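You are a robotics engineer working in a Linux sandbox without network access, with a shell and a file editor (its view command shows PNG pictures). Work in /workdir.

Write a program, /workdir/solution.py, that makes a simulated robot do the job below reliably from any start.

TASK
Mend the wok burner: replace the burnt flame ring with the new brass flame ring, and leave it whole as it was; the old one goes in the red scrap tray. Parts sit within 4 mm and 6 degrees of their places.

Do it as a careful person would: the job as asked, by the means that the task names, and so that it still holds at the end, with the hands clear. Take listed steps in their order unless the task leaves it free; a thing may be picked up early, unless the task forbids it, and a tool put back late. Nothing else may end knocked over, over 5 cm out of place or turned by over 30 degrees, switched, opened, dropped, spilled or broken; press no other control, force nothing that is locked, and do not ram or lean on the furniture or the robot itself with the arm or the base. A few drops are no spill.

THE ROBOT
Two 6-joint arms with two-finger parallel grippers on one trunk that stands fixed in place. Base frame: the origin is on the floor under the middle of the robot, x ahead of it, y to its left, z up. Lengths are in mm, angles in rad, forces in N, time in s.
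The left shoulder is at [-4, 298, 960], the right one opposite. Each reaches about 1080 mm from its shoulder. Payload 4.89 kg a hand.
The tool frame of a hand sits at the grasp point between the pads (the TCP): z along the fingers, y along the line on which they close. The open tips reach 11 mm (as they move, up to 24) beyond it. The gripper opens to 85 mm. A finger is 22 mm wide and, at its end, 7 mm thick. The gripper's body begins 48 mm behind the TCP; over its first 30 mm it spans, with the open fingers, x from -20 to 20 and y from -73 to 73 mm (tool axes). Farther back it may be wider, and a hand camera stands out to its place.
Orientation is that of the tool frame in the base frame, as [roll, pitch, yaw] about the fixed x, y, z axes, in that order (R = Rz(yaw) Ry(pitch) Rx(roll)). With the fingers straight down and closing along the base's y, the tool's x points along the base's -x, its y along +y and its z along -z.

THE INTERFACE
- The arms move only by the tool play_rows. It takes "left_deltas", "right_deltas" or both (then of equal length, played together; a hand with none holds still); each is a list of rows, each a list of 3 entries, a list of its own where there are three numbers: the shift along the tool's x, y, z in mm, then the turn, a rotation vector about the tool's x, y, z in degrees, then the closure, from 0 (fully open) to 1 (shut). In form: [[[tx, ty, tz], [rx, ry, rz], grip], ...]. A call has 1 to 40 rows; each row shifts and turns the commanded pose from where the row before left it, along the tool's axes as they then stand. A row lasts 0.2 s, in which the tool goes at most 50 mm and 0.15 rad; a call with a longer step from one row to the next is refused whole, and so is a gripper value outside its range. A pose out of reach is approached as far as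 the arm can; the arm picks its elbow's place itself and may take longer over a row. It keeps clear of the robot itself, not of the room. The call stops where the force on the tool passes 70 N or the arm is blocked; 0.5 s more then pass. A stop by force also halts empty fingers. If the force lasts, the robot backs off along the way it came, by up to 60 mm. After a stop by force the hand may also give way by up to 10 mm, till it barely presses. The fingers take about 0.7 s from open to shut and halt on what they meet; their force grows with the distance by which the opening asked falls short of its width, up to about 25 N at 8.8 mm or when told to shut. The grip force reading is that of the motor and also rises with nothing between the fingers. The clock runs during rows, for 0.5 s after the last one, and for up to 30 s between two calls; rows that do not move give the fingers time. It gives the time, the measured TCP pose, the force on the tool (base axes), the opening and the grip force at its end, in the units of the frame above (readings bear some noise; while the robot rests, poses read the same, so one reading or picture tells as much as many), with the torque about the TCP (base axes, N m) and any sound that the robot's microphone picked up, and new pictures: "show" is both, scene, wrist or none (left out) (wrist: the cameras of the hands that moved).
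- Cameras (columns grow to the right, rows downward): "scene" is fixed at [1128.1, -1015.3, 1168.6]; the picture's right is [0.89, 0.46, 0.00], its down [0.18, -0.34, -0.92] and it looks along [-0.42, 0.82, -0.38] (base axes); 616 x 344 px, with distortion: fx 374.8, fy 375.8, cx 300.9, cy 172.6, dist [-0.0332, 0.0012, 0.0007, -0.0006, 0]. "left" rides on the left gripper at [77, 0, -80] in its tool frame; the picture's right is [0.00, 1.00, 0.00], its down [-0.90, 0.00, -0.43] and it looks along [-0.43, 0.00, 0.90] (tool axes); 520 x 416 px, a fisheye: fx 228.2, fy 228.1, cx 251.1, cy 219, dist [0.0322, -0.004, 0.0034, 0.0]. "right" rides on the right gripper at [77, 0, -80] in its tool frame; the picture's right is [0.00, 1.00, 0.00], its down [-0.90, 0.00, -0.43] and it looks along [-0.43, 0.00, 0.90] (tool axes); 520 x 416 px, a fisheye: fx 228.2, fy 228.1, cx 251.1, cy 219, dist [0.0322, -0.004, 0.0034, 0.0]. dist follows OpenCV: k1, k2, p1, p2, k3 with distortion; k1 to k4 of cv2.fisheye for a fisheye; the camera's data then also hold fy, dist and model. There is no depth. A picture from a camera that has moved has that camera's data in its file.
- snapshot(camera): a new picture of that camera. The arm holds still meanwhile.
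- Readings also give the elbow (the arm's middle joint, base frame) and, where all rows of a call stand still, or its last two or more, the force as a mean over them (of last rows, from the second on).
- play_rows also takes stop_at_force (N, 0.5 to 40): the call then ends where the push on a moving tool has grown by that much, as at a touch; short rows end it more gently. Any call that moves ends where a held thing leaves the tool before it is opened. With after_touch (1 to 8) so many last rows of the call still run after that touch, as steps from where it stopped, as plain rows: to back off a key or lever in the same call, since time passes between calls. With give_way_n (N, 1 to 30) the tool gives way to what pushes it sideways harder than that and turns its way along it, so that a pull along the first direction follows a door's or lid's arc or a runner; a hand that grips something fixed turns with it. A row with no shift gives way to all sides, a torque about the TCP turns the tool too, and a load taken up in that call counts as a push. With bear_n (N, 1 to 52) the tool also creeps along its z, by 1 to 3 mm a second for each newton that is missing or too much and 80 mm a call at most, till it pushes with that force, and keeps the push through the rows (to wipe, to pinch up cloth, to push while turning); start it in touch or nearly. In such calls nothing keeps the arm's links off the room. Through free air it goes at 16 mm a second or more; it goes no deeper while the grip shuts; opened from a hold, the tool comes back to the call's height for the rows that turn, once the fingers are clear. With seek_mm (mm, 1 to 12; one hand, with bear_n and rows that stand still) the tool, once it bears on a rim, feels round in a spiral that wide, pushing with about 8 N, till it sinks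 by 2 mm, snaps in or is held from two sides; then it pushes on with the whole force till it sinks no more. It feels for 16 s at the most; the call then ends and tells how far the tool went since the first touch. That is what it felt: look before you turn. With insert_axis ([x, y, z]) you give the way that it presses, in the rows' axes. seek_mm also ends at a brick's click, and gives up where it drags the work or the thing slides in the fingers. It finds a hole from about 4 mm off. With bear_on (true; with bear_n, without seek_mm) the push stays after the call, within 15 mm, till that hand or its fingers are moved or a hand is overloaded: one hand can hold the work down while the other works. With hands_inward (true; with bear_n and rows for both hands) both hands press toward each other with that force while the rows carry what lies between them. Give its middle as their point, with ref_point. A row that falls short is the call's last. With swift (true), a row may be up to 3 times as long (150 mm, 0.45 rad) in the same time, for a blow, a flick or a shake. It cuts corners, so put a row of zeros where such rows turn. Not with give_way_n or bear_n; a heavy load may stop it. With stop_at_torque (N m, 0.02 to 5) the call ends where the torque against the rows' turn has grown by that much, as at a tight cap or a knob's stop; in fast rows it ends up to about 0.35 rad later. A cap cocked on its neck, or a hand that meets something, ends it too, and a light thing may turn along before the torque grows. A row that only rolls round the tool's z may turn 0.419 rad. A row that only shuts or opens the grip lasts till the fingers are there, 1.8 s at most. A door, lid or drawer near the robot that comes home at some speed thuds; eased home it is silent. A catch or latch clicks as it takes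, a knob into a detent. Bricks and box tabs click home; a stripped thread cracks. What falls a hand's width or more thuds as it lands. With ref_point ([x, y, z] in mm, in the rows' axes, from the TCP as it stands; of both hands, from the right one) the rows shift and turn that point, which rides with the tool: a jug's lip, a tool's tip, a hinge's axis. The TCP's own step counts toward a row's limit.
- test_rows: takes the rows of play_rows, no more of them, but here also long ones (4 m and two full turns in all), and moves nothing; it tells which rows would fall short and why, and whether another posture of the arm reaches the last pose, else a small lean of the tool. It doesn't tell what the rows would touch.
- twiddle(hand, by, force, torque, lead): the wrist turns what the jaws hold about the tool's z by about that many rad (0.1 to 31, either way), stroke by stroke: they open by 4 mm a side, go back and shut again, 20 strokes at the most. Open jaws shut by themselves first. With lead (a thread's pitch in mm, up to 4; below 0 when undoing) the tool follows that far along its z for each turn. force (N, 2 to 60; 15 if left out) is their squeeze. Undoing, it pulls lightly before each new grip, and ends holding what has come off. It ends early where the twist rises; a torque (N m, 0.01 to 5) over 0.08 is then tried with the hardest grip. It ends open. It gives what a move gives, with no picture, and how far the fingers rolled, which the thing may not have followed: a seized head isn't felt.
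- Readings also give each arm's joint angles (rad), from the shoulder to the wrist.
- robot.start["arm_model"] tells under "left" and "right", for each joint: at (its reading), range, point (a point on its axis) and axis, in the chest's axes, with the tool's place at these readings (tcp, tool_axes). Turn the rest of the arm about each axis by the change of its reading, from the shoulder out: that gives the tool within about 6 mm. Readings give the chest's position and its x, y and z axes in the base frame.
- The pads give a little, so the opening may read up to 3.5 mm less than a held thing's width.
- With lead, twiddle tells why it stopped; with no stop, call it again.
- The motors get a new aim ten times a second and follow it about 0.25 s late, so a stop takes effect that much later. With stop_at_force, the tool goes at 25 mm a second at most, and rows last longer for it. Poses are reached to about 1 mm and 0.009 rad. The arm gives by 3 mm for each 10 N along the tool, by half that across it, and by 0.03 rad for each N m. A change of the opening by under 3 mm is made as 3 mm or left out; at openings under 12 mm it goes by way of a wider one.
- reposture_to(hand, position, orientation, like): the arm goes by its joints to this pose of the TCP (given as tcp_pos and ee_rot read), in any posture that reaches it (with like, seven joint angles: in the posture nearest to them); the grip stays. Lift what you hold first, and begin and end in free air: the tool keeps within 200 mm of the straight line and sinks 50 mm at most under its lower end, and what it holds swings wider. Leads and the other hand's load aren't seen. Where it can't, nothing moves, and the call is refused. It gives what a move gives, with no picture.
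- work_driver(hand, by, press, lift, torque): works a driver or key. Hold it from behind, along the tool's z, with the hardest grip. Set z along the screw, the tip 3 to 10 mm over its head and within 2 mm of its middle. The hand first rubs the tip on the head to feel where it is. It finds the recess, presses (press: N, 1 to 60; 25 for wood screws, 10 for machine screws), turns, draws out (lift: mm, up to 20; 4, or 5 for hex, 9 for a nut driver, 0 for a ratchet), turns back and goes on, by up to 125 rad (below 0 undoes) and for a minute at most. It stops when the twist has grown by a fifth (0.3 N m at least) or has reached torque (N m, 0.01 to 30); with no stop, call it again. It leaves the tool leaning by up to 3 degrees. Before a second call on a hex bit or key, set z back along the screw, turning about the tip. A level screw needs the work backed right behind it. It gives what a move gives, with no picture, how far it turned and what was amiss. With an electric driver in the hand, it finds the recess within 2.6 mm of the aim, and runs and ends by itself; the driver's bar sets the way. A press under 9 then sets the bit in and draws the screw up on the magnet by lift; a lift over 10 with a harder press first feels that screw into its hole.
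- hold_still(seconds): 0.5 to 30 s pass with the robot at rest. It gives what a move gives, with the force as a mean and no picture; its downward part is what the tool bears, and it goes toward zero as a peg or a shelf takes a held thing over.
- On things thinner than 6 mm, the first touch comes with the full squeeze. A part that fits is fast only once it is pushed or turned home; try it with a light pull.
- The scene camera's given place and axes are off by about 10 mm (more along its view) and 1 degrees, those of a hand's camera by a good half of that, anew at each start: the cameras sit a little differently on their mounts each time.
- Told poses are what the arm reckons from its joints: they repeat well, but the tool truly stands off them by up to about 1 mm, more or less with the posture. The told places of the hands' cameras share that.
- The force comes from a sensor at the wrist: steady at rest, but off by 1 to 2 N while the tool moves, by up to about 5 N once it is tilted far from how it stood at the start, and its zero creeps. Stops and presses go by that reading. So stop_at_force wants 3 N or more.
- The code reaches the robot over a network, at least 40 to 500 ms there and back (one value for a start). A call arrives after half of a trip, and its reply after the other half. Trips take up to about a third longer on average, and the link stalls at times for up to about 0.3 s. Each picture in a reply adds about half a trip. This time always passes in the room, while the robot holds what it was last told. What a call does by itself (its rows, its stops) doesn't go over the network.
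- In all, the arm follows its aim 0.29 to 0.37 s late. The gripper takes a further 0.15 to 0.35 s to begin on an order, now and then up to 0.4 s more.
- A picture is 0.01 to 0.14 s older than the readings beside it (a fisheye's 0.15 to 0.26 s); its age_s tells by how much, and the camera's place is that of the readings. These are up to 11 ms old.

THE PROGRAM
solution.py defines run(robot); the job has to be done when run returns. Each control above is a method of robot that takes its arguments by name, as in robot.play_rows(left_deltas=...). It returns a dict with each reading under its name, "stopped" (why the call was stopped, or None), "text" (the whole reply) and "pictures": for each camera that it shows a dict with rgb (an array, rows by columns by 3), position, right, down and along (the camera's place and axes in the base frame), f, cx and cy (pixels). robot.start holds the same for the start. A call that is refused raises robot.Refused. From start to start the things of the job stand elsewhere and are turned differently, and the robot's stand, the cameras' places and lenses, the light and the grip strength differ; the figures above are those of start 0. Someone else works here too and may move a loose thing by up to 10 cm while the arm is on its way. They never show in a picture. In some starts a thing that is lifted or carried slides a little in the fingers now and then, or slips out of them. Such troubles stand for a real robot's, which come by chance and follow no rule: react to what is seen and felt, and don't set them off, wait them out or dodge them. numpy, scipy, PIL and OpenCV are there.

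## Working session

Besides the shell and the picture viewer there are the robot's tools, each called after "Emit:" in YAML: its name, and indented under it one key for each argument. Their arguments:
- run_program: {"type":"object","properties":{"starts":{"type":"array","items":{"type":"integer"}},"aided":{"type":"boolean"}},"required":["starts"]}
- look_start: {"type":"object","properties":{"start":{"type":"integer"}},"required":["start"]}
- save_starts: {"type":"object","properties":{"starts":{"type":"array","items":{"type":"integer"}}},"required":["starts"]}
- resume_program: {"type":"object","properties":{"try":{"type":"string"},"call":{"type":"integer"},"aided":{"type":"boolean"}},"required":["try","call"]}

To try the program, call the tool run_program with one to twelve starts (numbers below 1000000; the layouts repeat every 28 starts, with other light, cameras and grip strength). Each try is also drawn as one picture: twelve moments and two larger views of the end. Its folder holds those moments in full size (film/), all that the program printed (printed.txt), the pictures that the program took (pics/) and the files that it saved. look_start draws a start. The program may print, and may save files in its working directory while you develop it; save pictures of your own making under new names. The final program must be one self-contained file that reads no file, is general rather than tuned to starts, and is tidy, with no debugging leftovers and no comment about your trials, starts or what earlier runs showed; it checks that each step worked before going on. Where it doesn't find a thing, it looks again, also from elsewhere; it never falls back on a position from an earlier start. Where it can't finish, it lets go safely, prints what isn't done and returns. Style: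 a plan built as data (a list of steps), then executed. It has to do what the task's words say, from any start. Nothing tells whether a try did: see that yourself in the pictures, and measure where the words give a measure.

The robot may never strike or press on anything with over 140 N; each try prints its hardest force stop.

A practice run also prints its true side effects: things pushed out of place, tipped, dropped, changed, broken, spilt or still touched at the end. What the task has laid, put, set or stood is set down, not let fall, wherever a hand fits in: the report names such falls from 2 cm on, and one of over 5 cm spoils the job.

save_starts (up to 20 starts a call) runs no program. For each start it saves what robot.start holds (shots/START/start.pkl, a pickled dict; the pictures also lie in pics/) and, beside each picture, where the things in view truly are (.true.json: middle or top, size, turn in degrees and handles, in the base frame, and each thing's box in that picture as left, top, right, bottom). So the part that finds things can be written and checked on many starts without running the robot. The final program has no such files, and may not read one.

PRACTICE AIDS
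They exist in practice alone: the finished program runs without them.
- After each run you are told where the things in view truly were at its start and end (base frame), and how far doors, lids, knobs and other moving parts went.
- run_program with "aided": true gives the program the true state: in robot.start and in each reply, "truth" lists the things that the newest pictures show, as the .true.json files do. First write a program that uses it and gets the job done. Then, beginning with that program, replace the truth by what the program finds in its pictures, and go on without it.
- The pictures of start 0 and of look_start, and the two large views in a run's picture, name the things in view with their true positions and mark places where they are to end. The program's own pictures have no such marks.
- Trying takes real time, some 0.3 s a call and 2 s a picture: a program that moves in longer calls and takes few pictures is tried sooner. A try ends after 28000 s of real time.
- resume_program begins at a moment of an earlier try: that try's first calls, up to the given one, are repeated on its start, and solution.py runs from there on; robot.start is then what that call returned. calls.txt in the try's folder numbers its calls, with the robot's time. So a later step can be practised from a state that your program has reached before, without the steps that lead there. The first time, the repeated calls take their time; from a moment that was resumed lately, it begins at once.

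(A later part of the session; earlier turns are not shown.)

```bash
cd /workdir && cat src/f_cell.py
```

```text
# ---------------------------------------------------------------- the work table

class Bench:
    """What is known of the table, and how to look at it and move over it."""

    FOUND = 0.45

    def __init__(self, robot):
        self.robot = robot
        self.arms = [Arm(robot, side) for side in ('left', 'right')]
        self.arm = None
        self.hand = Thing('hand', None, np.eye(4))
        self.load = self.grasp = self.lost = None
        self.frame = Thing('burner frame', FRAME)
        self.burnt_ring = Thing('burnt flame ring', BURNT_RING, RING_SEAT, self.frame)
        self.shield = Thing('wind shield', SHIELD, SHIELD_SEAT, self.frame)
        self.cap = Thing('burner cap', CAP, CAP_SEAT, self.frame)
        self.supports = [Thing(f'pan support {k + 1}', SUPPORT, socket, self.frame)
                         for k, socket in enumerate(SOCKETS)]
        self.block = Thing('slotted block', BLOCK)
        self.brass_ring = Thing('brass flame ring', BRASS_RING)
        self.tray = Thing('scrap tray', TRAY)
        self.leaflet = Thing('leaflet', LEAFLET)
        self.table = Thing('table', TABLE_TOP)
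        self.things = [self.frame, self.burnt_ring, self.shield, self.cap, *self.supports,
                       self.block, self.brass_ring, self.tray, self.leaflet]

    @property
    def scene(self):
        """The things whose places are known."""
        return [thing for thing in self.things if thing.root.local is not None]

    def on_table(self, point, margin=0.0):
        if self.table.local is None:
            return True
        local = carry(inverse(self.table.pose), point)
        return bool(np.all(abs(local[:2]) < TABLE_TOP.high[:2] - margin))

    # -- moving

    def reaches(self, tool, spare=0.0):
        """Whether the arm gets there from above, and stays well off the wall behind the table."""
        if self.table.local is not None:
            wrist_line = carry(inverse(self.table.pose) @ tool, [(0, 0, 0), (0, 0, -242)])
            if wrist_line[:, 1].max() > TABLE_TOP.high[1] - 170 - spare:
                return False
        return tilt(tool) > np.pi - 1.0 + spare / 100 and self.arm.reaches(tool, spare)

    def clearance(self, tool, opening, ignoring=None, step=6.0):
        """The room round the hand, and round its load (were it to slide) unless that is ignored."""
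        points = carry(tool, hand_skin(int(np.clip(opening, 0, 85)), step))
        if self.load not in (None, ignoring):
            load = carry(tool @ self.load.local, self.load.shape.skin)
            points = np.vstack([points, load, load - 20 * UP])
        others = [thing for thing in self.scene if thing not in (self.load, ignoring)]
        return min(distance_to(others, points).min(), points[:, 2].min() - TABLE)

    def check_hold(self):
        """Raises a mishap if the load has left the fingers."""
        self.hand.local = self.arm.aim
        if self.load and self.arm.opening < max(self.grasp.width - 9, self.grasp.width / 3):
            self.lost, self.load = self.load, None
            note('LOST', self.lost.name, self.arm.opening, self.lost.pose[:3, 3])  # dev
            self.lost.put(self.lost.pose, self.table)
            raise Mishap(f'the {self.lost.name} slipped from the fingers')

    def go(self, *goals, step=40.0):
        through = self.arm.move(*goals, step=step)
        if not through:
            self.arm.rest()
        self.check_hold()
        if not through:
            raise Mishap('the arm was stopped on its way')

    def feel(self, way, force=6.0, step=5.0):
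        """Goes the way till the hand touches something, and tells how much of it is left."""
        left = self.arm.feel(way, force, step)
        self.check_hold()
        return left

    def travel(self, goal):
        """Up as far as is needed to clear everything, across, and down by feel."""
        start, opening = self.arm.aim, max(self.arm.opening, self.arm.asked_opening)
        lowest = min(start[2, 3], goal[2, 3])
        if np.linalg.norm((goal - start)[:2, 3]) > 60:
            lowest = max(lowest, TABLE + 125)
        for height in np.arange(lowest, TABLE + 500, 10.0):
            a, b = (self.arm.drawn_in(raised(pose, max(height - pose[2, 3], 0))) for pose in (start, goal))
            if all(self.clearance(pose, opening) > 16 for pose in [b, a, *self.arm.path(a, b, 20)]):
                break
        self.go(a, a, b, step=30.0 if self.load else 45.0)
        if b[2, 3] > goal[2, 3] + 1:
            if self.feel((goal - b)[:3, 3]) > 1:
                raise Mishap('something is in the way')
            self.arm.rest()

    # -- looking

    def look(self):
        picture = self.arm.look()
        self.hand.local = picture.tool
        return picture

    def viewpoint(self, target, distance, swing, pitch):
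        """A free pose of the tool that shows the target from about that side, if there is one."""
        ahead = bearing(target - self.arm.base)
        for more, lean, farther in product((0, -0.4, -0.7), (0, 0.3, 0.6), (0, 50, 100)):
            axes = fingers_down(ahead + swing * (1 + more), pitch + lean)
            camera = axes @ MOUNT
            sight = camera[:3, :3] @ (0, -np.sin(0.3), np.cos(0.3))
            tool = shift(*target - (distance + farther) * sight - camera[:3, 3]) @ axes
            if self.reaches(tool, 5) and self.clearance(tool, 85) > 30:
                return tool
        return None

    def views(self, target, sides):
        """Pictures of the target from these sides: (distance, swing off the arm's bearing, pitch)."""
        pictures = []
        for side in sides:
            tool = self.viewpoint(target, *side)
            if tool is not None:
                if not self.load:
                    self.arm.asked_opening = Arm.FULL_OPENING
                self.travel(tool)
                pictures.append(self.look())
        return pictures

    def gap(self, thing, pose):
        """How far the thing, in that pose, is from all others; below 0 if it is partly in one."""
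        others = [other for other in self.scene if not other.rides_on(thing)]
        theirs = np.vstack([np.zeros(3), *(carry(other.pose, other.shape.skin) for other in others)])
        return min(distance_to(others, carry(pose, thing.shape.skin)).min(),
                   thing.shape.distance(carry(inverse(pose), theirs)).min())

    def fit_standing(self, thing, pictures, spread, rise=0.6):
        """Fits a thing that stands on the table, and tells how well the pictures agree."""
        thing.put(thing.shape.laid(thing.pose), None)
        swivel = spread / thing.shape.radius * bool(thing.shape.period or not is_level(thing.pose))
        fit(pictures, self.scene,
            [(thing, shift(*thing.middle), (spread, spread, rise, 0.002, 0.002, swivel))])
        return agreement(pictures, [thing], self.scene)

    def search(self, thing, pictures, centre, half, possible=None, rise=0.6, needed=FOUND):
        """Seeks a standing thing within half of the centre, and tells whether it is found."""
        def has_room(pose):
            return self.on_table(pose[:3, 3]) and self.gap(thing, pose) > -4.5

        former, cell = thing.local, 4 + half / 300
        thing.local = thing.shape.rests[0] if former is None else thing.shape.laid(former)
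        thing.local = shift(*-thing.middle[:2]) @ thing.local
        evidence = Evidence(pictures, centre, half, cell)
        scene = self.scene + [thing] * (thing not in self.things)
        fitted = [(0.0, former)]
        for pose in evidence.candidates(thing, scene, [thing.pose], 4, possible or has_room):
            thing.put(pose, None)
            fitted.append((self.fit_standing(thing, pictures, cell, rise), thing.local))
        score, pose = max(fitted, key=lambda item: item[0])
        thing.local = pose if score > needed else former
        note('search', thing.name, [round(s, 2) for s, _ in fitted[1:]], told(pose))  # dev
        return score > needed

    def find(self, thing, pictures, centre, half, **options):
        """Seeks a standing thing in the pictures, and failing that in more from elsewhere."""
        if pictures and self.search(thing, pictures, centre, half, **options):
            return
        for offset, swing in (((0, 0), 0), ((-1, 0), 1), ((1, 0), -1), ((0, -1), 1), ((0, 1), -1)):
            target = np.r_[centre[:2] + np.multiply(offset, min(half, 400) / 2), TABLE]
            fresh = self.views(target, [(400, 0.3 * swing, 0.2), (370, 1.5 * swing or 1.5, 0)])
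            pictures += fresh
            if fresh and self.search(thing, fresh, centre, half, **options):
                return
        raise Failure(f'the {thing.name} is not to be found')

    def keep_track(self, thing, pictures):
        """Fits a standing thing anew, and tells whether it is still about where it was."""
        if thing in (None, self.table):
            return True
        former = thing.local
        score = self.fit_standing(thing, pictures, 2.5)
        note('track', thing.name, round(score, 2), told(inverse(former) @ thing.pose))  # dev
        if score < self.FOUND:
            thing.local = former
            if not self.search(thing, pictures, thing.middle, 130):
                self.find(thing, [], thing.middle, 200)
        return thing.shape.alike(former, thing.local, 5.0, 0.05)

    def review(self, pictures):
        """Brings the places of all standing things up to date, as far as the pictures show them."""
        for thing in self.scene:
            shown = sum(len(visible_edges(picture, [thing], self.scene)[0]) for picture in pictures)
            if thing.parent is None and shown > len(thing.shape.edges) / 4:
                former = thing.local
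                if self.fit_standing(thing, pictures, 2.5) < self.FOUND:
                    thing.local = former
                    self.search(thing, pictures, thing.middle, 130)

    # -- the first look round

    def find_burner(self):
        """Seeks the burner from where the hands are, turning them if need be."""
        pictures = [Picture(self.robot.start['pictures'][arm.side], arm.camera, arm.opening)
                    for arm in self.arms]
        for swing in (0, 0.8, -0.8):
            for arm in self.arms:
                arm.move(shift(*arm.aim[:3, 3]) @ fingers_down(swing * -arm.outward, 0.45))
                pictures.append(arm.look())
            if self.search(self.frame, pictures, (750, 0), 700, rise=3.0, needed=0.3):
                return pictures
        raise Failure('the burner is not to be found')

    def calibrate(self, arm, pictures, things, spread=4.0):
        """Measures how an arm's camera sits on its hand, together with the things' places."""
        for thing in things:
            thing.put(thing.shape.laid(thing.pose), None)
        free = [(thing, thing.pose, (spread, spread, 0.3, 0.001, 0.001, spread / thing.shape.radius))
                for thing in things]
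        fit([picture for picture in pictures if picture.camera is arm.camera], self.scene, free, arm.camera)
        note('mount', told(inverse(MOUNT) @ arm.camera.mount), [told(t.pose) for t in things])  # dev

    def survey(self):
        """Finds everything, chooses the arm to work with and draws the other one back."""
        pictures = self.find_burner()
        burner = self.frame.middle
        self.arm, idle = sorted(self.arms, key=lambda arm: np.linalg.norm(arm.base - burner))
        idle.move(shift(*idle.base + (350, 0, 190)) @ fingers_down())
        pictures += self.views(burner, [(400, 0, 0.3), (370, 1.6, 0)])
        self.calibrate(self.arm, pictures, [self.frame])
        self.calibrate(idle, pictures, [self.frame], 0.1)
        work = [self.frame, self.block, self.brass_ring, self.tray]
        for thing in work[1:]:
            self.find(thing, pictures, burner, 520)
        self.calibrate(self.arm, pictures, work)
        self.calibrate(idle, pictures, work, 0.1)
        self.find_table(pictures, work)
        self.find_leaflet(pictures)
        pictures += self.views(burner + 30 * UP, [(220, 2.6, 0), (200, 0.4, 0.2), (230, -1.6, 0.1)])
        self.calibrate(self.arm, pictures, work)
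        self.turn_valve_right(pictures[-5:])
        if not self.keep_track(self.frame, pictures[-3:]):
            self.turn_valve_right(self.views(self.frame.middle, [(300, 0, 0.2), (300, 1.6, 0)]))

    def find_table(self, pictures, things):
        """Finds the table under the things. Its y axis is to point away from the robot."""
        def under_all(pose):
            return np.all(abs(carry(inverse(pose), middles)[:, :2]) < TABLE_TOP.high[:2] - 30)

        middles = np.array([thing.middle for thing in things])
        self.find(self.table, pictures, middles.mean(0), 850, possible=under_all)
        if inverse(self.table.pose)[1, 3] > 0:
            self.table.local = self.table.pose @ turn(z=np.pi)

    def find_leaflet(self, pictures):
        """Finds the leaflet, if there is one: it stands on the table and faces the robot."""
        def faces_robot(pose):
            return (pose[:3, 0] @ self.table.pose[:3, 1] > 0.7 and self.gap(self.leaflet, pose) > 0
                    and all(map(self.on_table, carry(pose, [(-96, -190, 0), (-96, 190, 0)]))))

        with suppress(Failure):
            self.find(self.leaflet, pictures, self.frame.middle, 560, possible=faces_robot)

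    def turn_valve_right(self, pictures):
        """The frame looks much the same at each third of a turn; only its valve tells them apart."""
        def score(pose):
            self.frame.local = pose
            return agreement(pictures, [self.frame], self.scene)

        self.frame.local = max([self.frame.pose @ turn(z=a) for a in circle(3)], key=score)
```

```bash
cd /workdir && cat src/g_job.py
```

```text
# ---------------------------------------------------------------- handling the parts

class Fitter(Bench):
    """Takes parts up and puts them in their places."""

    HOVER = 45.0
    ROUND_VIEWS = [(260, -1.7, 0.15), (300, 0, 0), (250, 0.4, 0.5), (260, 1.7, 0.15)]
    CLOSE_VIEWS = [(190, 2.4, 0.1), (190, 0.8, 0.25), (190, -0.5, 0), (190, -2, 0.25)]
    OFFSETS = [(0, 0), (0, 0.9), (0, -0.9), (2.5, 0), (-2.5, 0), (0, 1.8), (0, -1.8), (2.5, 1),
               (-2.5, -1), (2.5, -1), (-2.5, 1), (5, 0), (-5, 0)]

    def __init__(self, robot):
        super().__init__(robot)
        self.gripped = None
        self.slots = [Place('in the slotted block', self.block, [slot, slot @ turn(z=np.pi)], 20)
                      for slot in SLOTS]
        self.sockets = [Place('back in its socket', self.frame, [socket], 20) for socket in SOCKETS]

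    # -- choosing

    def room_for(self, tool, grasp, part):
        """The room to spare round the open hand on its way down to this pose; 0 if there is none.

        More is asked for before a part is taken than when it is in the hand already.
        """
        needed, spare, above = (0.3, 0, 30) if self.load else (1.5, 6, 80)
        if not (self.reaches(tool, spare) and self.reaches(raised(tool, above), spare)):
            return 0.0
        room = np.inf
        for distance in (0, 12, 25, self.HOVER):
            room = min(room, self.clearance(backed(tool, distance), grasp.opening, part, 4.0))
            if room < needed:
                return 0.0
        return room

    def wrist_turn(self, tool, other):
        return abs(self.arm.swing(tool)[0] - self.arm.swing(other)[0])

    def goal_for(self, part, grasp, place, coming_from):
        """The best of the place's poses for a part in this grasp, or None."""
        hold = inverse(part.local) if self.load else grasp.pose
        for pose in place.poses:
            goals = [pose @ turn(z=yaw) for yaw in (circle(24) if place.any_yaw else [0])]
            options = [(goal, place.in_base(goal) @ hold) for goal in goals]
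            for goal, tool in sorted(options, key=lambda item: self.wrist_turn(item[1], coming_from)):
                if self.room_for(tool, grasp, part):
                    return goal
        return None

    def grasp_for(self, part, place):
        """The best grasp that serves both where the part is and where it is to go, or None."""
        if self.load:
            return None if self.goal_for(part, self.grasp, place, self.arm.aim) is None else self.grasp
        best, least, hopeless = None, np.inf, set()
        for grasp in grasps_of(part.shape):
            if grasp.cost > least:
                break
            tool = part.pose @ grasp.pose
            room = 0 if grasp.kind in hopeless else self.room_for(tool, grasp, part)
            if not room:
                continue
            goal = self.goal_for(part, grasp, place, tool)
            if goal is None:
                hopeless.update([grasp.kind] * place.any_yaw)
                continue
            turning = (self.wrist_turn(tool, self.arm.aim) / 2
                       + self.wrist_turn(tool, place.in_base(goal) @ grasp.pose))
            cost = grasp.cost + 0.05 * turning + 0.5 / room
            if cost < least:
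                best, least = grasp, cost
        return best

    def free_spots(self, part, radius, near):
        """Spots with that much room on the table, within easy reach; first those near a point."""
        others = [thing for thing in self.scene if thing is not part]
        disc = Solid([(0, 0), (radius, 0), (radius, 30), (0, 30)]).skin(15.0)
        spots = carry(self.table.pose, np.mgrid[-600:600:20, -350:350:20, 0:1].reshape(3, -1).T)
        spots = sorted((spot for spot in spots if self.on_table(spot, radius + 40)),
                       key=lambda spot: np.linalg.norm(spot - near)
                       + 150 * (not self.on_table(spot, radius + 110)))
        for spot in spots:
            tool = shift(*spot + 60 * UP) @ fingers_down(bearing(spot - self.arm.base))
            if self.reaches(tool, 20) and distance_to(others, spot + disc).min() > 35:
                yield spot

    def aside(self, part):
        """A place on the table for a round part."""
        spots = islice(self.free_spots(part, part.shape.radius, self.frame.middle), 12)
        return Place('aside', None, [shift(*spot[:2]) @ part.shape.rests[0] for spot in spots], any_yaw=True)

    def stops_for(self, part):
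        """Places where a part can be set down to be taken anew."""
        others = [support for support in self.supports if support is not part]
        stops = [place for place in self.slots + self.sockets
                 if part.shape is SUPPORT and not any(map(place.holds, others))]
        ahead = (self.table.middle - self.arm.base) * (1, 1, 0)
        handy = self.arm.base + 600 * ahead / np.linalg.norm(ahead)
        spots = chain(*(self.free_spots(part, part.shape.radius + more, handy) for more in (50, 0)))
        for spot, rest, yaw in product(islice(spots, 1), part.shape.rests, circle(8)):
            pose = shift(*spot[:2]) @ turn(z=yaw) @ rest
            stops.append(Place('on the table', None, [pose], any_yaw=not part.shape.period))
        return stops

    def route(self, part, place, regrasp):
        """The grasp and the next stop on the way to the place that needs the fewest regrasps.

        With regrasp, the part in the hand is to be set down on the table first.
        """
        def kinds(stop):
            if stop not in usable:
                load, self.load = self.load, None
                samples = {grasp.kind: grasp for grasp in grasps_of(part.shape)}.values()
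                lenient = replace(stop, any_yaw=not part.shape.period)
                usable[stop] = {grasp.kind for grasp in samples
                                if self.goal_for(part, grasp, lenient, self.arm.aim) is not None}
                self.load = load
            return usable[stop]

        level, spare, usable = [place], None, {}
        while level:
            for stop in level:
                grasp = None if regrasp and stop.depth else self.grasp_for(part, stop)
                if grasp:
                    return grasp, stop
            if spare is None:
                spare = [stop for stop in self.stops_for(part) if stop is not place]
            onward = set().union(*map(kinds, level))
            level = [stop for stop in spare if kinds(stop) & onward]
            spare = [stop for stop in spare if stop not in level]
        raise Failure(f'no grasp takes the {part.name} {place.name}')

    # -- seeing the parts

    def fit_resting(self, part, pictures, spread=1.2):
        """Fits a part that rests on something else, and tells how well the pictures agree."""
        about, angle = part.pose @ shift(*part.shape.middle), spread / 50
        fit(pictures, self.scene,
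            [(part, about, [spread] * 3 + [angle, angle, angle * bool(part.shape.period)])])
        return agreement(pictures, [part], self.scene)

    def confirm(self, part, pictures):
        """Raises a mishap unless the pictures show the part about where it is thought to be."""
        if part.parent is not None and not self.keep_track(part.root, pictures):
            raise Mishap(f'the {part.root.name} has been moved')
        former = part.pose
        score = self.fit_resting(part, pictures) if part.parent else self.fit_standing(part, pictures, 2.0)
        note('confirm', part.name, round(score, 2), told(inverse(former) @ part.pose))  # dev
        if score < 0.4:
            self.lost = part
            raise Mishap(f'the {part.name} is not where it should be')

    def fit_held(self, pictures):
        """Finds the load in the fingers, in which it may have slid down or turned.

        Only edges that stay put from picture to picture count, since the background does not.
        """
        stills = [picture.from_hand() for picture in pictures]
        part, down = Thing(self.load.name, self.load.shape), -pictures[-1].tool[2, :3]
        spread = (1, 0.5, 2, 0.004, 0.03, 0.004) if self.grasp.width == 12 else (2, 1, 2, 0.04, 0.04, 0.01)
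        best = -np.inf
        for angle, slide in product((0, 0.13, -0.13, 0.27, -0.27), range(0, 33, 4)):
            part.local = shift(*slide * down) @ turn(y=angle) @ self.gripped
            fit(stills, [part], [(part, np.eye(4), spread)])
            points, tangents = visible_edges(stills[0], [part], [part])
            shown = np.prod([still.bears_out(points, tangents) + 0.05 for still in stills], axis=0)
            shown, weights = shown ** (1 / len(stills)), 1 + 1.5 * tangents[:, 1] ** 2
            change = part.local @ inverse(self.gripped)
            along = change[:3, 3] @ down
            odd = (np.linalg.norm(change[:3, 3] - along * down) / 1.5,
                   np.linalg.norm(rotation_vector(change)) / 0.035)
            merit = (shown - 0.3) @ weights - 4 * min(abs(along) / 3, 1) - 2 * np.log1p(np.square(odd)).sum()
            if merit > best:
                best, self.load.local = merit, part.local
                share = shown @ weights / (weights.sum() + 5)  # dev
            if merit > 60:
                break
        note('held', part.name, len(pictures), round(best, 1), round(share, 2), told(self.load.local @ inverse(self.gripped)))  # dev

    def seek(self, part, pictures, centre, half, hints):
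        """Seeks a part that may lie any way near the centre, or at one of the hinted poses.

        Tells how well the pictures agree with the best pose, and leaves the part in it.
        """
        def could_rest(pose, slack=4.5):
            gap = min(self.gap(part, pose), carry(pose, shape.skin)[:, 2].min() - TABLE)
            return self.on_table(pose[:3, 3]) and abs(gap) < slack

        def weigh(pose, parent, bonus=0.0):
            part.put(pose, parent)
            (self.fit_resting if parent else self.fit_standing)(part, bare, 3.5)
            own = missing = 0
            for picture, rest in zip(pictures, bare):
                edges = visible_edges(picture, [part], self.scene)
                own += rest.bears_out(*edges).sum()
                missing += (1 - picture.bears_out(*edges)).sum()
            if could_rest(part.pose, 3.0):
                fitted.append((own - (0.3 - bonus) * (own + missing), own / (own + missing + 20), part.pose, parent))
            note('      try', round(own - (0.3 - bonus) * (own + missing)), round(own / (own + missing + 20), 2), bonus, could_rest(part.pose, 3.0), told(part.pose))  # dev

        part.parent = part.local = None
        bare = [picture.without(self.scene, [self.leaflet]) for picture in pictures]
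        shape, fitted = part.shape, [(0.0, 0.0, hints[0], self.table)]
        for pose in hints:
            if np.all(abs(pose[:2, 3] - centre[:2]) < half):
                weigh(pose, self.table, 0.02)
        for pose in Evidence(bare, centre, half, 4.0).candidates(part, [part], shape.rests, 6, could_rest):
            weigh(pose, None, 0.05)
        if max(fitted, key=lambda item: item[0])[1] < 0.62:
            evidence = Evidence(bare, centre, half, 5.0, levels=18)
            for pose in evidence.candidates(part, [part], shape.leanings(), 18, could_rest):
                weigh(pose, self.table)
        self.fitted = fitted  # dev
        merit, score, pose, parent = max(fitted, key=lambda item: item[0])
        part.put(pose, parent)
        note('seek', part.name, round(merit), round(score, 2), parent and parent.name, told(pose))  # dev
        return score

    def recover(self, place):
        """Finds the part that has gone astray, looking ever farther from where it was last."""
        part, near = self.lost, self.lost.middle
        homes = [home for home in self.slots + self.sockets if part.shape is SUPPORT] + [place]
        hints = [part.pose] + [home.in_base(pose) for home in homes if home and home.depth for pose in home.poses]
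        tiles = carry(self.table.pose, list(product(range(-440, 441, 220), (-220, 0, 220), [0])))
        for centre in [near, *sorted(tiles, key=lambda tile: np.linalg.norm(tile - near))]:
            part.parent = part.local = None
            pictures = self.views(np.r_[centre[:2], TABLE + 40], self.ROUND_VIEWS)
            self.review(pictures)
            if len(pictures) > 1 and self.seek(part, pictures, centre, 150, hints) > 0.35:
                pictures = self.views(part.middle, self.CLOSE_VIEWS) + pictures[-1:]
                if self.seek(part, pictures, part.middle, 75, [part.pose] + hints) > self.FOUND:
                    self.lost = None
                    return
        raise Failure(f'the {part.name} is not to be found')

    # -- taking and placing

    def take(self, part, grasp):
        self.arm.asked_opening = grasp.opening
        self.travel(backed(part.pose @ grasp.pose, self.HOVER))
        self.confirm(part, [self.look()])
        note('take', part.name, np.round(grasp.kind, 2), round(self.arm.swing(self.arm.aim)[0], 2))  # dev
        tool = part.pose @ grasp.pose
        self.go(backed(tool, self.HOVER - 10), step=10.0)
        if self.feel((tool - self.arm.aim)[:3, 3]) > 1.5:
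            raise Mishap(f'the fingers met something at the {part.name}')
        self.arm.rest()
        self.arm.set_opening(0)
        note('grip', self.arm.opening, self.arm.force, told(inverse(tool) @ self.arm.measured))  # dev
        if not -4 < self.arm.opening - grasp.width < 3:
            self.arm.set_opening(grasp.opening)
            raise Mishap(f'the fingers missed the {part.name}')
        miss = (tool[:3, 3] - self.arm.position) @ tool[:3, :3] * (1, 0, 1)
        self.load, self.grasp, self.gripped = part, grasp, shift(*miss) @ inverse(grasp.pose)
        part.parent, part.local = self.hand, self.gripped
        if self.feel(30 * UP, force=25.0) > 1:
            self.feel((tool - self.arm.aim)[:3, 3] - UP, force=40.0)
            self.let_go(self.table)
            self.lost = part
            raise Mishap(f'the {part.name} is stuck')

    def line_up(self, place):
        """Brings the load over its place, by sight of both, and gives its goal there."""
        part = self.load
        goal = self.goal_for(part, self.grasp, place, self.arm.aim)
        if goal is None:
            raise Mishap(f'the {part.name} cannot get to its place as it is held')
        pictures = []
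        for sideways, height in ((14, 60), (-14, 37)):
            self.travel(raised(place.in_base(goal) @ inverse(part.local), height) @ shift(y=sideways))
            pictures.append(self.look())
            self.fit_held(pictures)
        if not self.keep_track(place.on, pictures):
            raise Mishap(f'the {place.on.name} has been moved')
        return goal

    def steer_to(self, tool):
        """Makes good what the joints' friction has left of the level way to the pose."""
        self.arm.rest()
        for _ in range(2):
            miss = (tool[:3, 3] - self.arm.position) * (1, 1, 0)
            note('   steer', miss)  # dev
            if np.linalg.norm(miss) < 0.55:
                break
            if np.linalg.norm(miss) > 5:
                raise Mishap('the arm does not get there')
            self.go(shift(*miss * 0.7) @ self.arm.aim)

    def lower_into(self, place, goal, offset):
        """Lowers the load by feel, that far off its goal, and tells whether it went home."""
        seat = place.in_base(goal)
        tool = shift(*seat[:3, :2] @ offset) @ seat @ inverse(self.load.local)
        self.go(raised(tool, 37), step=10.0)
        if not self.feel((place.depth + 5 - 37) * UP) and place.depth:
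            self.steer_to(tool)
        for force in (5.0, 14.0):
            free = self.arm.force  # dev
            self.feel((tool[2, 3] - 5 - self.arm.aim[2, 3]) * UP, force, step=1.5)
            short = self.arm.aim[2, 3] - tool[2, 3]
            note('lower', offset, round(short, 1), 'F', (self.arm.force - free) @ seat[:3, :3], 'at', (self.arm.position - (seat @ inverse(self.load.local))[:3, 3]) @ seat[:3, :3])  # dev
            if not 2.5 < short < place.depth - 2:
                break
        if -4.9 < short < (2.5 if place.depth else 9.0):
            return True
        self.go(raised(tool, 50), step=12.0)
        return False

    def let_go(self, on):
        part, self.load = self.load, None
        part.put(part.pose, on)
        self.arm.set_opening(self.grasp.opening)
        self.go(backed(self.arm.aim, self.HOVER), step=12.0)

    def set_down(self, place):
        """Puts the load in the place, trying close by if it lands on the rim; tells if that worked."""
        part = self.load
        for offset in self.OFFSETS if place.depth else [(0, 0)]:
            goal = self.line_up(place)
            if self.lower_into(place, goal, offset):
                self.let_go(place.on)
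                part.local = goal
                self.confirm(part, [self.look()])
                return True
        return False

    def back_off(self):
        """Draws the hand back from whatever it has met and takes a new look at the table."""
        self.go(backed(self.arm.aim, 50), step=12.0)
        if not self.lost:
            self.review(self.views(np.r_[self.arm.aim[:2, 3], TABLE], [(360, 0, 0)]))

    def do(self, step):
        """Works at the step till the part is seen in its place."""
        part, upset, regrasp = step.part, False, False
        for _ in range(14):
            try:
                if upset:
                    self.back_off()
                if self.lost:
                    self.recover(step.place)
                place = step.place or self.aside(part)
                if not self.load and place.holds(part):
                    part.put(part.pose, place.on)
                    return
                grasp, stop = self.route(part, place, regrasp and self.load)
                note('route', stop.name, np.round(grasp.kind, 2), told(stop.poses[0]))  # dev
                if not self.load:
                    self.take(part, grasp)
                regrasp = upset = not self.set_down(stop)
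            except Mishap as mishap:
                note('MISHAP', mishap)  # dev
                upset = True
        raise Failure(f'the {part.name} does not get to its place')

    def withdraw(self):
        """Sets down whatever is still in the hand and takes the hand clear."""
        with suppress(Mishap, self.robot.Refused):
            if self.load:
                for spot in islice(self.free_spots(self.load, 60, self.load.middle), 1):
                    with suppress(Mishap):
                        self.travel(shift(*spot + 70 * UP - self.load.middle) @ self.arm.aim)
            if self.load:
                self.feel((TABLE - self.arm.aim[2, 3]) * UP)
                self.let_go(self.table)
        if self.arm:
            with suppress(Mishap, self.robot.Refused):
                self.go(raised(self.arm.aim, max(TABLE + 260 - self.arm.aim[2, 3], 1)))

    # -- the plan

    def plan(self):
        frame = self.frame
        spots = sorted(product((0, -6, 6, -12, 12), (0, -11, 11, -22, 22)), key=np.linalg.norm)
        floor = [shift(x, y, TRAY_FLOOR - TABLE) @ rest for rest in BURNT_RING.rests for x, y in spots]
        tray = Place('in the scrap tray', self.tray, floor, any_yaw=True)
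        return [
            *map(Step, self.supports, self.slots),
            Step(self.cap),
            Step(self.shield),
            Step(self.burnt_ring, tray),
            Step(self.brass_ring, Place('on the burner', frame, [RING_SEAT], 7, any_yaw=True)),
            Step(self.shield, Place('back on the burner', frame, [SHIELD_SEAT], 16)),
            Step(self.cap, Place('back on the burner', frame, [CAP_SEAT], 9)),
            *map(Step, self.supports[::-1], self.sockets[::-1]),
        ]


def run(robot):
    fitter = Fitter(robot)
    steps = fitter.plan()
    try:
        fitter.survey()
        while steps:
            note('==', steps[0])  # dev
            fitter.do(steps[0])
            del steps[0]
    except (Failure, Mishap, robot.Refused) as trouble:
        note('FAIL', trouble)  # dev
        print(f'Stopped: {trouble}. Not done: {"; ".join(map(str, steps))}.')
    fitter.withdraw()
```

```bash
cd /workdir && cat tools/notes.py tools/rec.py tmp/drop.py tools/sum.sh tmp/p2.py tmp/sk.py tmp/rb.py tools/dev.py tools/log.py; ls runs | tail -30
```

```text
def told(pose):
    if pose is None: return None
    return '<%.1f %.1f %.1f|%.1f %.1f %.1f>' % (*pose[:3, 3], *np.degrees(rotation_vector(pose)))
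NOTES = None
def note(*a):
    print('[%d]' % REC.n if globals().get('REC') else '', *[np.round(x, 1) if isinstance(x, np.ndarray) else round(x, 2) if isinstance(x, float) else x for x in a], flush=True, file=NOTES)
np.set_printoptions(legacy='1.25', suppress=True)


import pickle as _pickle, time as _time, traceback as _tb
_run = run
class _Rec:
    def __init__(self, robot):
        self._r = robot; self.start = robot.start; self.Refused = robot.Refused
        self._f = open('log.pkl', 'wb'); self._put(('start', {}, robot.start)); self.n = 0; self.last = None
    def _put(self, x):
        _pickle.dump(x, self._f); self._f.flush()
    def __getattr__(self, name):
        def call(**k):
            r = getattr(self._r, name)(**k); self.n += 1
            if name == 'snapshot': self.last = r
            self._put((name, k, r))
            if r.get('stopped') and 'as was asked' not in r['stopped'] or 'out of reach' in r['text']:
                note('%s STOP %s' % (r.get('time_s'), [l[:170] for l in r['text'].split('\n') if not l.startswith(('left_', 'right_', 'chest', 'time', 'right joints', 'left joints'))]))
            return r
        return call
def run(robot):
    global REC, NOTES
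    NOTES = open('notes.txt', 'w')
    t = _time.time(); c = _time.process_time(); REC = _Rec(robot)
    try:
        _run(REC)
    except Exception:
        print(_tb.format_exc())
    print('real %.0f cpu %.0f calls %d' % (_time.time() - t, _time.process_time() - c, REC.n))

# dev: lets parts fall on the way, and saves what the search gets
import random as _random
DROP = dict(armed=False, fitter=None, n=0, rng=None)
_play, _take, _seek, _look, _do = Arm.play, Fitter.take, Fitter.seek, Arm.look, Fitter.do
def play(self, poses, **options):
    f = DROP['fitter']
    if f and f.load and DROP['armed'] and not options and len(poses) >= 5 and np.linalg.norm((poses[-1] - self.aim)[:2, 3]) > DROP['least']:
        DROP['armed'] = False
        k = DROP['rng'].randrange(2, len(poses) - 1)
        closure = [1.0] * k + [1 - (f.grasp.width + 7) / 85] * 4
        chunk = (poses + poses[-1:] * 4)[:k + 4]
        steps = [inverse(a) @ b for a, b in zip([self.aim, *chunk], chunk)]
        rows = [[s[:3, 3].tolist(), np.degrees(rotation_vector(s)).tolist(), c] for s, c in zip(steps, closure)]
        self.reading = self.robot.play_rows(**{self.side + '_deltas': rows[:40]})
        self.aim = self.measured
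        note('INJECT drop', f.load.name, self.aim[:3, 3])
        _play(self, [self.aim] * 3); _play(self, [self.aim])
        return False
    return _play(self, poses, **options)
def do(self, step):
    DROP['fitter'] = self
    if DROP['rng'] is None:
        DROP['rng'] = _random.Random(int(self.frame.pose[0, 3] * 1000)); DROP['skip'] = DROP['rng'].random() < SKIP
    DROP['armed'] = DROP['rng'].random() < (0.0 if DROP['skip'] and step.place in self.slots else CHANCE)
    DROP['least'] = 20 if DROP['rng'].random() < 0.2 else 60
    DROP['skip_used'] = True
    return _do(self, step)
def look(self):
    p = _look(self); return p
def seek(self, part, pictures, centre, half, hints):
    DROP['n'] += 1
    last = REC.last
    truth = [t for t in last.get('truth', []) if t['name'] in part.name and np.linalg.norm(np.subtract(t['centre'], centre)[:2]) < half * 1.5] if last else None
    D = dict(part=part.name, centre=centre, half=half, hints=hints, mount=self.arm.camera.mount, side=self.arm.side, pics=[p.data for p in pictures], truth=truth,
             things={t.name: (t.parent and t.parent.name, t.local) for t in self.things + [self.table]})
    score = _seek(self, part, pictures, centre, half, hints)
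    D['result'] = part.pose; D['score'] = score
    _pickle.dump(D, open('seek%02d.pkl' % DROP['n'], 'wb'))
    note('   found', part.middle, round(np.degrees(tilt(part.pose))), 'truth', [(t['centre'], t['tilt']) for t in truth or []])
    return score
Arm.play, Fitter.seek, Fitter.do = play, seek, do
SKIP, CHANCE = 0.5, 0.6
#!/bin/bash
for d in /workdir/runs/$1*; do echo "## $(basename $d) steps $(grep -c '==' $d/notes.txt) taps $(grep -c 'lower' $d/notes.txt)"; grep -E "LOST|MISHAP|NOT SEATED|STOP|FAIL" $d/notes.txt | cut -c1-${2:-260}; awk '/search/ && n {print} /==/{n=1}' $d/notes.txt | cut -c1-150; done
def sub(f,a,b,n=1):
    s=open(f).read(); assert s.count(a)>=1,(f,a); 
    if n==1: assert s.count(a)==1,(f,a,s.count(a))
    open(f,'w').write(s.replace(a,b))
def between(f,a,b,new):
    s=open(f).read(); i=s.index(a); j=s.index(b,i); open(f,'w').write(s[:i]+new+s[j:])
import sys; sys.path.insert(0,'/workdir/tools')
from dev import *
import dev
class R: pass
def state(run_,n):
    R.start=pickle.load(open('/workdir/runs/%s/log.pkl'%run_,'rb'))[2]
    D=pickle.load(open('/workdir/runs/%s/seek%02d.pkl'%(run_,n),'rb'))
    f=Fitter(R); f.arm=f.arms[D['side']=='right']; f.arm.camera.mount=D['mount']
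    by={t.name:t for t in f.things+[f.table]}
    for k,(p,l) in D['things'].items(): by[k].parent=by.get(p); by[k].local=l
    pics=[Picture(d,f.arm.camera,85) for d in D['pics']]
    f.arm.aim=pics[-1].tool
    return f,by[D['part']],pics,D
def crop(p,c,h=70):
    u=np.clip(p.project(np.array(c,float)),h,(520-h,416-h)).astype(int); return (u[0]-h,u[1]-h,u[0]+h,u[1]+h)
def plain(p,c,h=70,sc=2.2):
    x0,y0,x1,y1=crop(p,c,h)
    return cv2.resize((255*(p.data['rgb'][y0:y1,x0:x1,::-1]/255.)**.7).astype(np.uint8),None,fx=sc,fy=sc,interpolation=cv2.INTER_CUBIC)
exec(open('/workdir/tmp/sk.py').read())
cases=[c for fn in sys.argv[2:] for c in pickle.load(open(fn,'rb'))]
k=int(sys.argv[1]); dev.note=lambda *a:None
LEAF={'020_start25':(973.5,-153,47),'020_start27':(1068.9,-199.8,52.7)}
for r,n,T,inside in cases[k::2]:
    f,part,pics,D=state(r,n); shape=part.shape
    if len(pics)<3: continue
    if r in LEAF: f.leaflet.local=shift(*LEAF[r][:2],TABLE)@turn(z=np.radians(LEAF[r][2]))
    if r=='020_start26': f.table.local=shift(949.6,-143,740)@turn(z=np.radians(45))
    t=time.time(); f.seek(part,pics,D['centre'],D['half'],[h for h in D['hints']])
    ok=lambda c: T is not None and shape.alike(c,T,3,0.15)
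    tr=[(round(m),round(s,2)) for m,s,p,_ in f.fitted if ok(p)]; fa=[(round(m),round(s,2)) for m,s,p,_ in f.fitted if not ok(p)]
    print(r[4:],n,'in' if inside else '--','true',max(tr,default=None),'false',max(fa),'%.0fs'%(time.time()-t),'' if not inside or max(tr,default=(0,))>max(fa) else 'MISS',flush=True)
import sys,glob,pickle,time,re
sys.path.insert(0,'/workdir/tools')
from mont import mont
import log
for _f in sorted(glob.glob('/workdir/src/*.py')): exec(compile(open(_f).read(),_f,'exec'))
exec(open('/workdir/tools/notes.py').read())
np.set_printoptions(precision=2,suppress=True,linewidth=200)
def overlay(pic,things,scene,crop=None,sc=2):
    x0,y0,x1,y1=crop or (0,0,520,330)
    im=cv2.resize((255*(pic.data['rgb'][y0:y1,x0:x1,::-1]/255.)**.75).astype(np.uint8),None,fx=sc,fy=sc,interpolation=cv2.INTER_CUBIC)
    P,T=visible_edges(pic,things,scene)
    if len(P):
        _,o,s=pic.crossings(P,T,3); q=(s*np.exp(-.5*o**2)).max(1)
        for u,k in zip(pic.project(P),q): cv2.circle(im,tuple(int(x) for x in np.round(((u-[x0,y0])+.5)*sc-.5)),1,(0,255,0) if k>.4 else (0,0,255),-1)
    return im
def burner():
    f=Thing('frame',FRAME,shift(z=TABLE))
    return [f,Thing('ring',BURNT_RING,RING_SEAT,f),Thing('shield',SHIELD,SHIELD_SEAT,f),Thing('cap',CAP,CAP_SEAT,f)]+[Thing('s%d'%k,SUPPORT,s,f) for k,s in enumerate(SOCKETS)]
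def desc(t): 
    p=t.pose; return '%s %s yaw %.1f tilt %.1f'%(t.name,p[:3,3].round(1),np.degrees(bearing(p[:3,0])),np.degrees(angle_between(p[:3,2],UP)))
import pickle,glob,sys,cv2,numpy as np
sys.path.insert(0,'/workdir/tools')
from mont import mont
def load(d):
    f=open(glob.glob('/workdir/runs/%s*/log.pkl'%d)[0] if '_start' not in d else '/workdir/runs/%s/log.pkl'%d,'rb'); L=[]
    while True:
        try: L.append(pickle.load(f))
        except EOFError: return L
def pics(L):
    return [(i,c,p) for i,(n,k,r) in enumerate(L) for c,p in r.get('pictures',{}).items() if c!='scene']
if __name__=='__main__':
    # log.py run cols scale [call numbers]
    ims=[]
    for d in sys.argv[1].split(','):
        L=load(d); want=[int(x) for x in sys.argv[4:]]
        for i,c,p in pics(L):
            if want and i not in want: continue
            im=cv2.resize(np.ascontiguousarray(p['rgb'][...,::-1]),None,fx=float(sys.argv[3]),fy=float(sys.argv[3]),interpolation=cv2.INTER_AREA)
            cv2.putText(im,'%d %s'%(i,c[0]),(3,14),0,0.5,(0,255,255),1); ims.append(im)
    cv2.imwrite('/workdir/tmp/a.png',mont(ims,int(sys.argv[2])))
016_start8
016_start9
017_start11
017_start13
017_start14
017_start16
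017_start17
017_start2
018_start0
018_start3
019_start10
019_start11
019_start15
019_start16
019_start17
019_start2
019_start4
019_start6
020_start0
020_start1
020_start18
020_start19
020_start20
020_start21
020_start22
020_start23
020_start24
020_start25
020_start26
020_start27
```

View /workdir/start0/pics/000_scene.png

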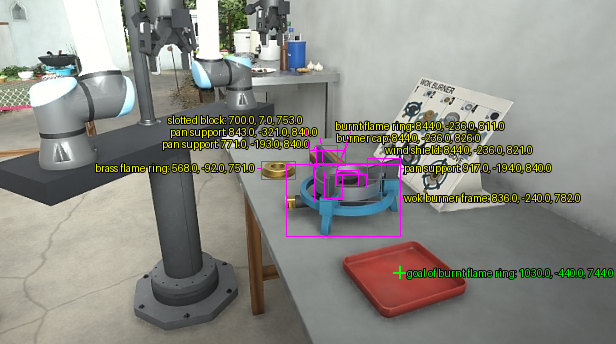

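```bash
cd /workdir && tools/sum.sh 020 200 | head -120; ls runs/020_start20
```

```text
## 020_start0 steps 0 taps 0
## 020_start1 steps 0 taps 0
## 020_start18 steps 0 taps 0
## 020_start19 steps 0 taps 0
## 020_start20 steps 1 taps 0
[26] LOST pan support 1 0.0 [ 688.7 -171.3  895.9]
[26] MISHAP the pan support 1 slipped from the fingers
[59] FAIL no grasp takes the pan support 1 in the slotted block
## 020_start21 steps 0 taps 0
## 020_start22 steps 4 taps 3
[98] LOST burner cap 0.0 [704.4 441.1 882.9]
[98] MISHAP the burner cap slipped from the fingers
[175] FAIL no grasp takes the burner cap aside
## 020_start23 steps 0 taps 0
## 020_start24 steps 3 taps 6
[50] LOST pan support 2 0.0 [ 686.3 -190.4  881.7]
[50] MISHAP the pan support 2 slipped from the fingers
[108] MISHAP the pan support 2 is not where it should be
[182] 566.7 STOP ['stopped in row 6 (right hand): the held thing left the tool; the commanded pose is now the measured one']
[183] LOST pan support 3 0.0 [ 755.8 -444.2  901.5]
[183] MISHAP the pan support 3 slipped from the fingers
[300] FAIL no grasp takes the pan support 3 in the slotted block
[117] search scrap tray [0.41, 0.45, 0.26, 0.34] <934.0 -555.4 740.1|0.0 0.0 -107.6>
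[192] search scrap tray [0.62, 0.41, 0.13, 0.23] <942.4 -570.5 740.1|0.0 -0.0 -14.7>
[268] search scrap tray [0.47, 0.25, 0.49, 0.52] <875.3 -447.1 740.1|-0.0 0.0 20.5>
[284] search scrap tray [0.65, 0.61, 0.53, 0.42] <907.1 -547.2 740.2|0.0 -0.0 75.6>
## 020_start25 steps 2 taps 1
[26] LOST pan support 1 0.0 [ 785.2 -242.4  892. ]
[26] MISHAP the pan support 1 slipped from the fingers
[94] LOST pan support 2 0.0 [ 679.7 -277.5  881.7]
[94] MISHAP the pan support 2 slipped from the fingers
[111] FAIL no grasp takes the pan support 2 in the slotted block
## 020_start26 steps 3 taps 3
[26] LOST pan support 1 0.0 [710.2  -3.  882. ]
[26] MISHAP the pan support 1 slipped from the fingers
[115] LOST pan support 2 0.0 [753.5 -57.6 881.7]
[115] MISHAP the pan support 2 slipped from the fingers
[170] LOST pan support 3 0.0 [ 797.  -199.2  901.3]
[170] MISHAP the pan support 3 slipped from the fingers
[187] FAIL no grasp takes the pan support 3 in the slotted block
## 020_start27 steps 2 taps 1
[50] LOST pan support 2 0.0 [ 693.4 -271.   891.6]
[50] MISHAP the pan support 2 slipped from the fingers
[75] FAIL no grasp takes the pan support 2 in the slotted block
calls.txt
film
film.png
log.pkl
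notes.txt
pics
printed.txt
seek01.pkl
seek02.pkl
seek03.pkl
seek04.pkl
solution.py
```

```bash
cd /workdir && sed -n 1,200p runs/020_start24/notes.txt | grep -v "try " | sed -n 18,75p | cut -c1-220; python -c "import mujoco" ; python -c "import pybullet"
```

```text
[21] grip 12.0 [-0.4 -0.7 -0.1] <0.4 0.0 0.9|-0.1 -0.2 0.1>
[26] held pan support 1 1 54.0 0.76 <-0.3 -0.0 0.7|0.2 -0.0 -0.0>
[30] held pan support 1 2 51.0 0.74 <-0.0 -0.0 0.2|0.1 -0.1 0.1>
[30] track slotted block 0.88 <-0.2 -0.4 0.1|0.0 0.0 0.2>
[33]    steer [ 0.3 -0.4 -0. ]
[34] lower (0, 0) -0.3 F [-0.1  0.2  0.3] at [0.5 0.3 0.1]
[37] track slotted block 0.84 <0.4 0.3 0.0|-0.0 -0.0 0.0>
[37] confirm pan support 1 0.82 <0.5 0.5 -0.0|0.2 -0.1 -0.1>
[37] == put the pan support 2 in the slotted block
[37] route in the slotted block [3.1 0. ] <0.0 -65.0 27.0|0.0 0.0 0.0>
[41] track burner frame 0.77 <-0.5 -0.3 0.1|-0.1 0.0 0.1>
[41] confirm pan support 2 0.73 <0.2 0.2 -0.1|0.1 0.4 -0.1>
[41] take pan support 2 [3.1 0. ] -0.38
[45] grip 12.0 [-0.5  0.7  0. ] <-0.6 0.5 0.5|-0.1 0.2 -0.0>
[47] INJECT drop pan support 2 [ 682.3 -194.4  914.6]
[50] LOST pan support 2 0.0 [ 686.3 -190.4  881.7]
[50] MISHAP the pan support 2 slipped from the fingers
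[59] seek pan support 2 0.56 None <644.2 -307.3 745.8|61.6 -80.2 -80.2>
[59]    found [ 634.7 -284.6  745.8] 90 truth [([616.0, -148.0, 782.0], 0), ([635.0, -283.0, 746.0], 90)]
[69] seek pan support 2 0.57 None <644.4 -307.2 745.8|61.4 -80.3 -80.3>
[69]    found [ 634.9 -284.5  745.8] 90 truth [([635.0, -283.0, 746.0], 90)]
[69] route in the slotted block [-1.6  1.   0.8  4. ] <0.0 65.0 27.0|0.0 0.0 0.0>
[74] confirm pan support 2 0.59 <-0.6 -0.1 -0.0|-0.0 -0.2 0.0>
[74] take pan support 2 [-1.6  1.   0.8  4. ] 2.88
[78] grip 72.0 [-0.2  0.8 -0.1] <0.2 -1.1 1.0|-0.3 0.4 0.1>
[83] held pan support 2 1 40.0 0.6 <6.1 3.2 3.7|2.2 -1.7 -0.4>
[87] held pan support 2 2 35.9 0.57 <6.0 3.2 4.1|2.4 -2.1 -0.5>
[87] track slotted block 0.87 <-0.0 -0.2 -0.1|-0.0 0.0 -0.1>
[90]    steer [ 0.4 -0.4 -0. ]
[91]    steer [ 0.1  0.8 -0. ]
[93] lower (0, 0) 7.1 F [0.6 0.7 1.7] at [0.5 0.2 7.4]
[94] lower (0, 0) -5.0 F [-1.4  0.8  1.7] at [ 1.   0.5 -3.5]
[97] held pan support 2 1 11.6 0.41 <1.5 1.5 -2.0|-0.4 5.5 -0.2>
[101] held pan support 2 2 30.1 0.55 <2.1 3.0 1.6|7.8 -3.6 -1.4>
[101] track slotted block 0.85 <0.4 -0.6 -0.1|-0.0 -0.0 0.1>
[104]    steer [ 0.5  0.1 -0. ]
[105] lower (0, 0.9) -2.3 F [ 0.5 -0.2 -0.6] at [-1.5  1.6 -1.9]
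[108] track slotted block 0.61 <0.7 0.0 0.0|-0.0 -0.0 0.5>
[108] confirm pan support 2 0.18 <-2.4 -0.6 0.5|-0.0 1.7 0.5>
[108] MISHAP the pan support 2 is not where it should be
[117] search scrap tray [0.41, 0.45, 0.26, 0.34] <934.0 -555.4 740.1|0.0 0.0 -107.6>
[117] seek pan support 2 0.62 table <596.4 -103.5 772.8|-82.6 -41.9 42.2>
[117]    found [ 572.8 -110.3  772.9] 90 truth [([616.0, -148.0, 782.0], 0), ([573.0, -109.0, 773.0], 90)]
[125] seek pan support 2 0.67 table <596.2 -103.3 772.6|-81.3 -42.9 41.4>
[125]    found [ 572.6 -110.2  772.3] 89 truth [([616.0, -148.0, 782.0], 0), ([573.0, -109.0, 773.0], 90)]
[125] route in the slotted block [-1.6 -1.   0.8  4. ] <0.0 65.0 27.0|0.0 0.0 0.0>
[127] confirm pan support 2 0.77 <0.2 -0.0 -0.4|-0.1 -0.5 1.2>
[127] take pan support 2 [-1.6 -1.   0.8  4. ] -0.63
[131] grip 72.0 [-0.5 -0.5 -0.1] <0.2 0.3 -0.1|-0.2 -0.2 -0.0>
[136] held pan support 2 1 78.7 0.81 <-0.3 -0.2 0.1|1.1 -0.4 0.4>
[140] held pan support 2 2 72.8 0.77 <-0.4 -0.1 0.2|1.0 -0.5 0.3>
[140] track slotted block 0.85 <0.6 -0.7 -0.2|-0.0 0.0 0.1>
[143]    steer [-0.2 -0.2 -0. ]
[144] lower (0, 0) -0.5 F [0.1 1.1 2.1] at [-0.2 -0.7 -0.1]
[147] track slotted block 0.83 <-0.1 0.2 0.1|-0.0 -0.0 0.1>
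[147] confirm pan support 2 0.73 <-0.2 -0.4 -0.5|-0.2 0.0 -0.3>
[147] route in the slotted block [3.1 0. ] <0.0 -65.0 27.0|0.0 0.0 0.0>
[151] track slotted block 0.9 <-0.7 -0.0 -0.2|0.1 0.0 -0.2>Traceback (most recent call last):
  File "<string>", line 1, in <module>
    import pybullet
ModuleNotFoundError: No module named 'pybullet'
```

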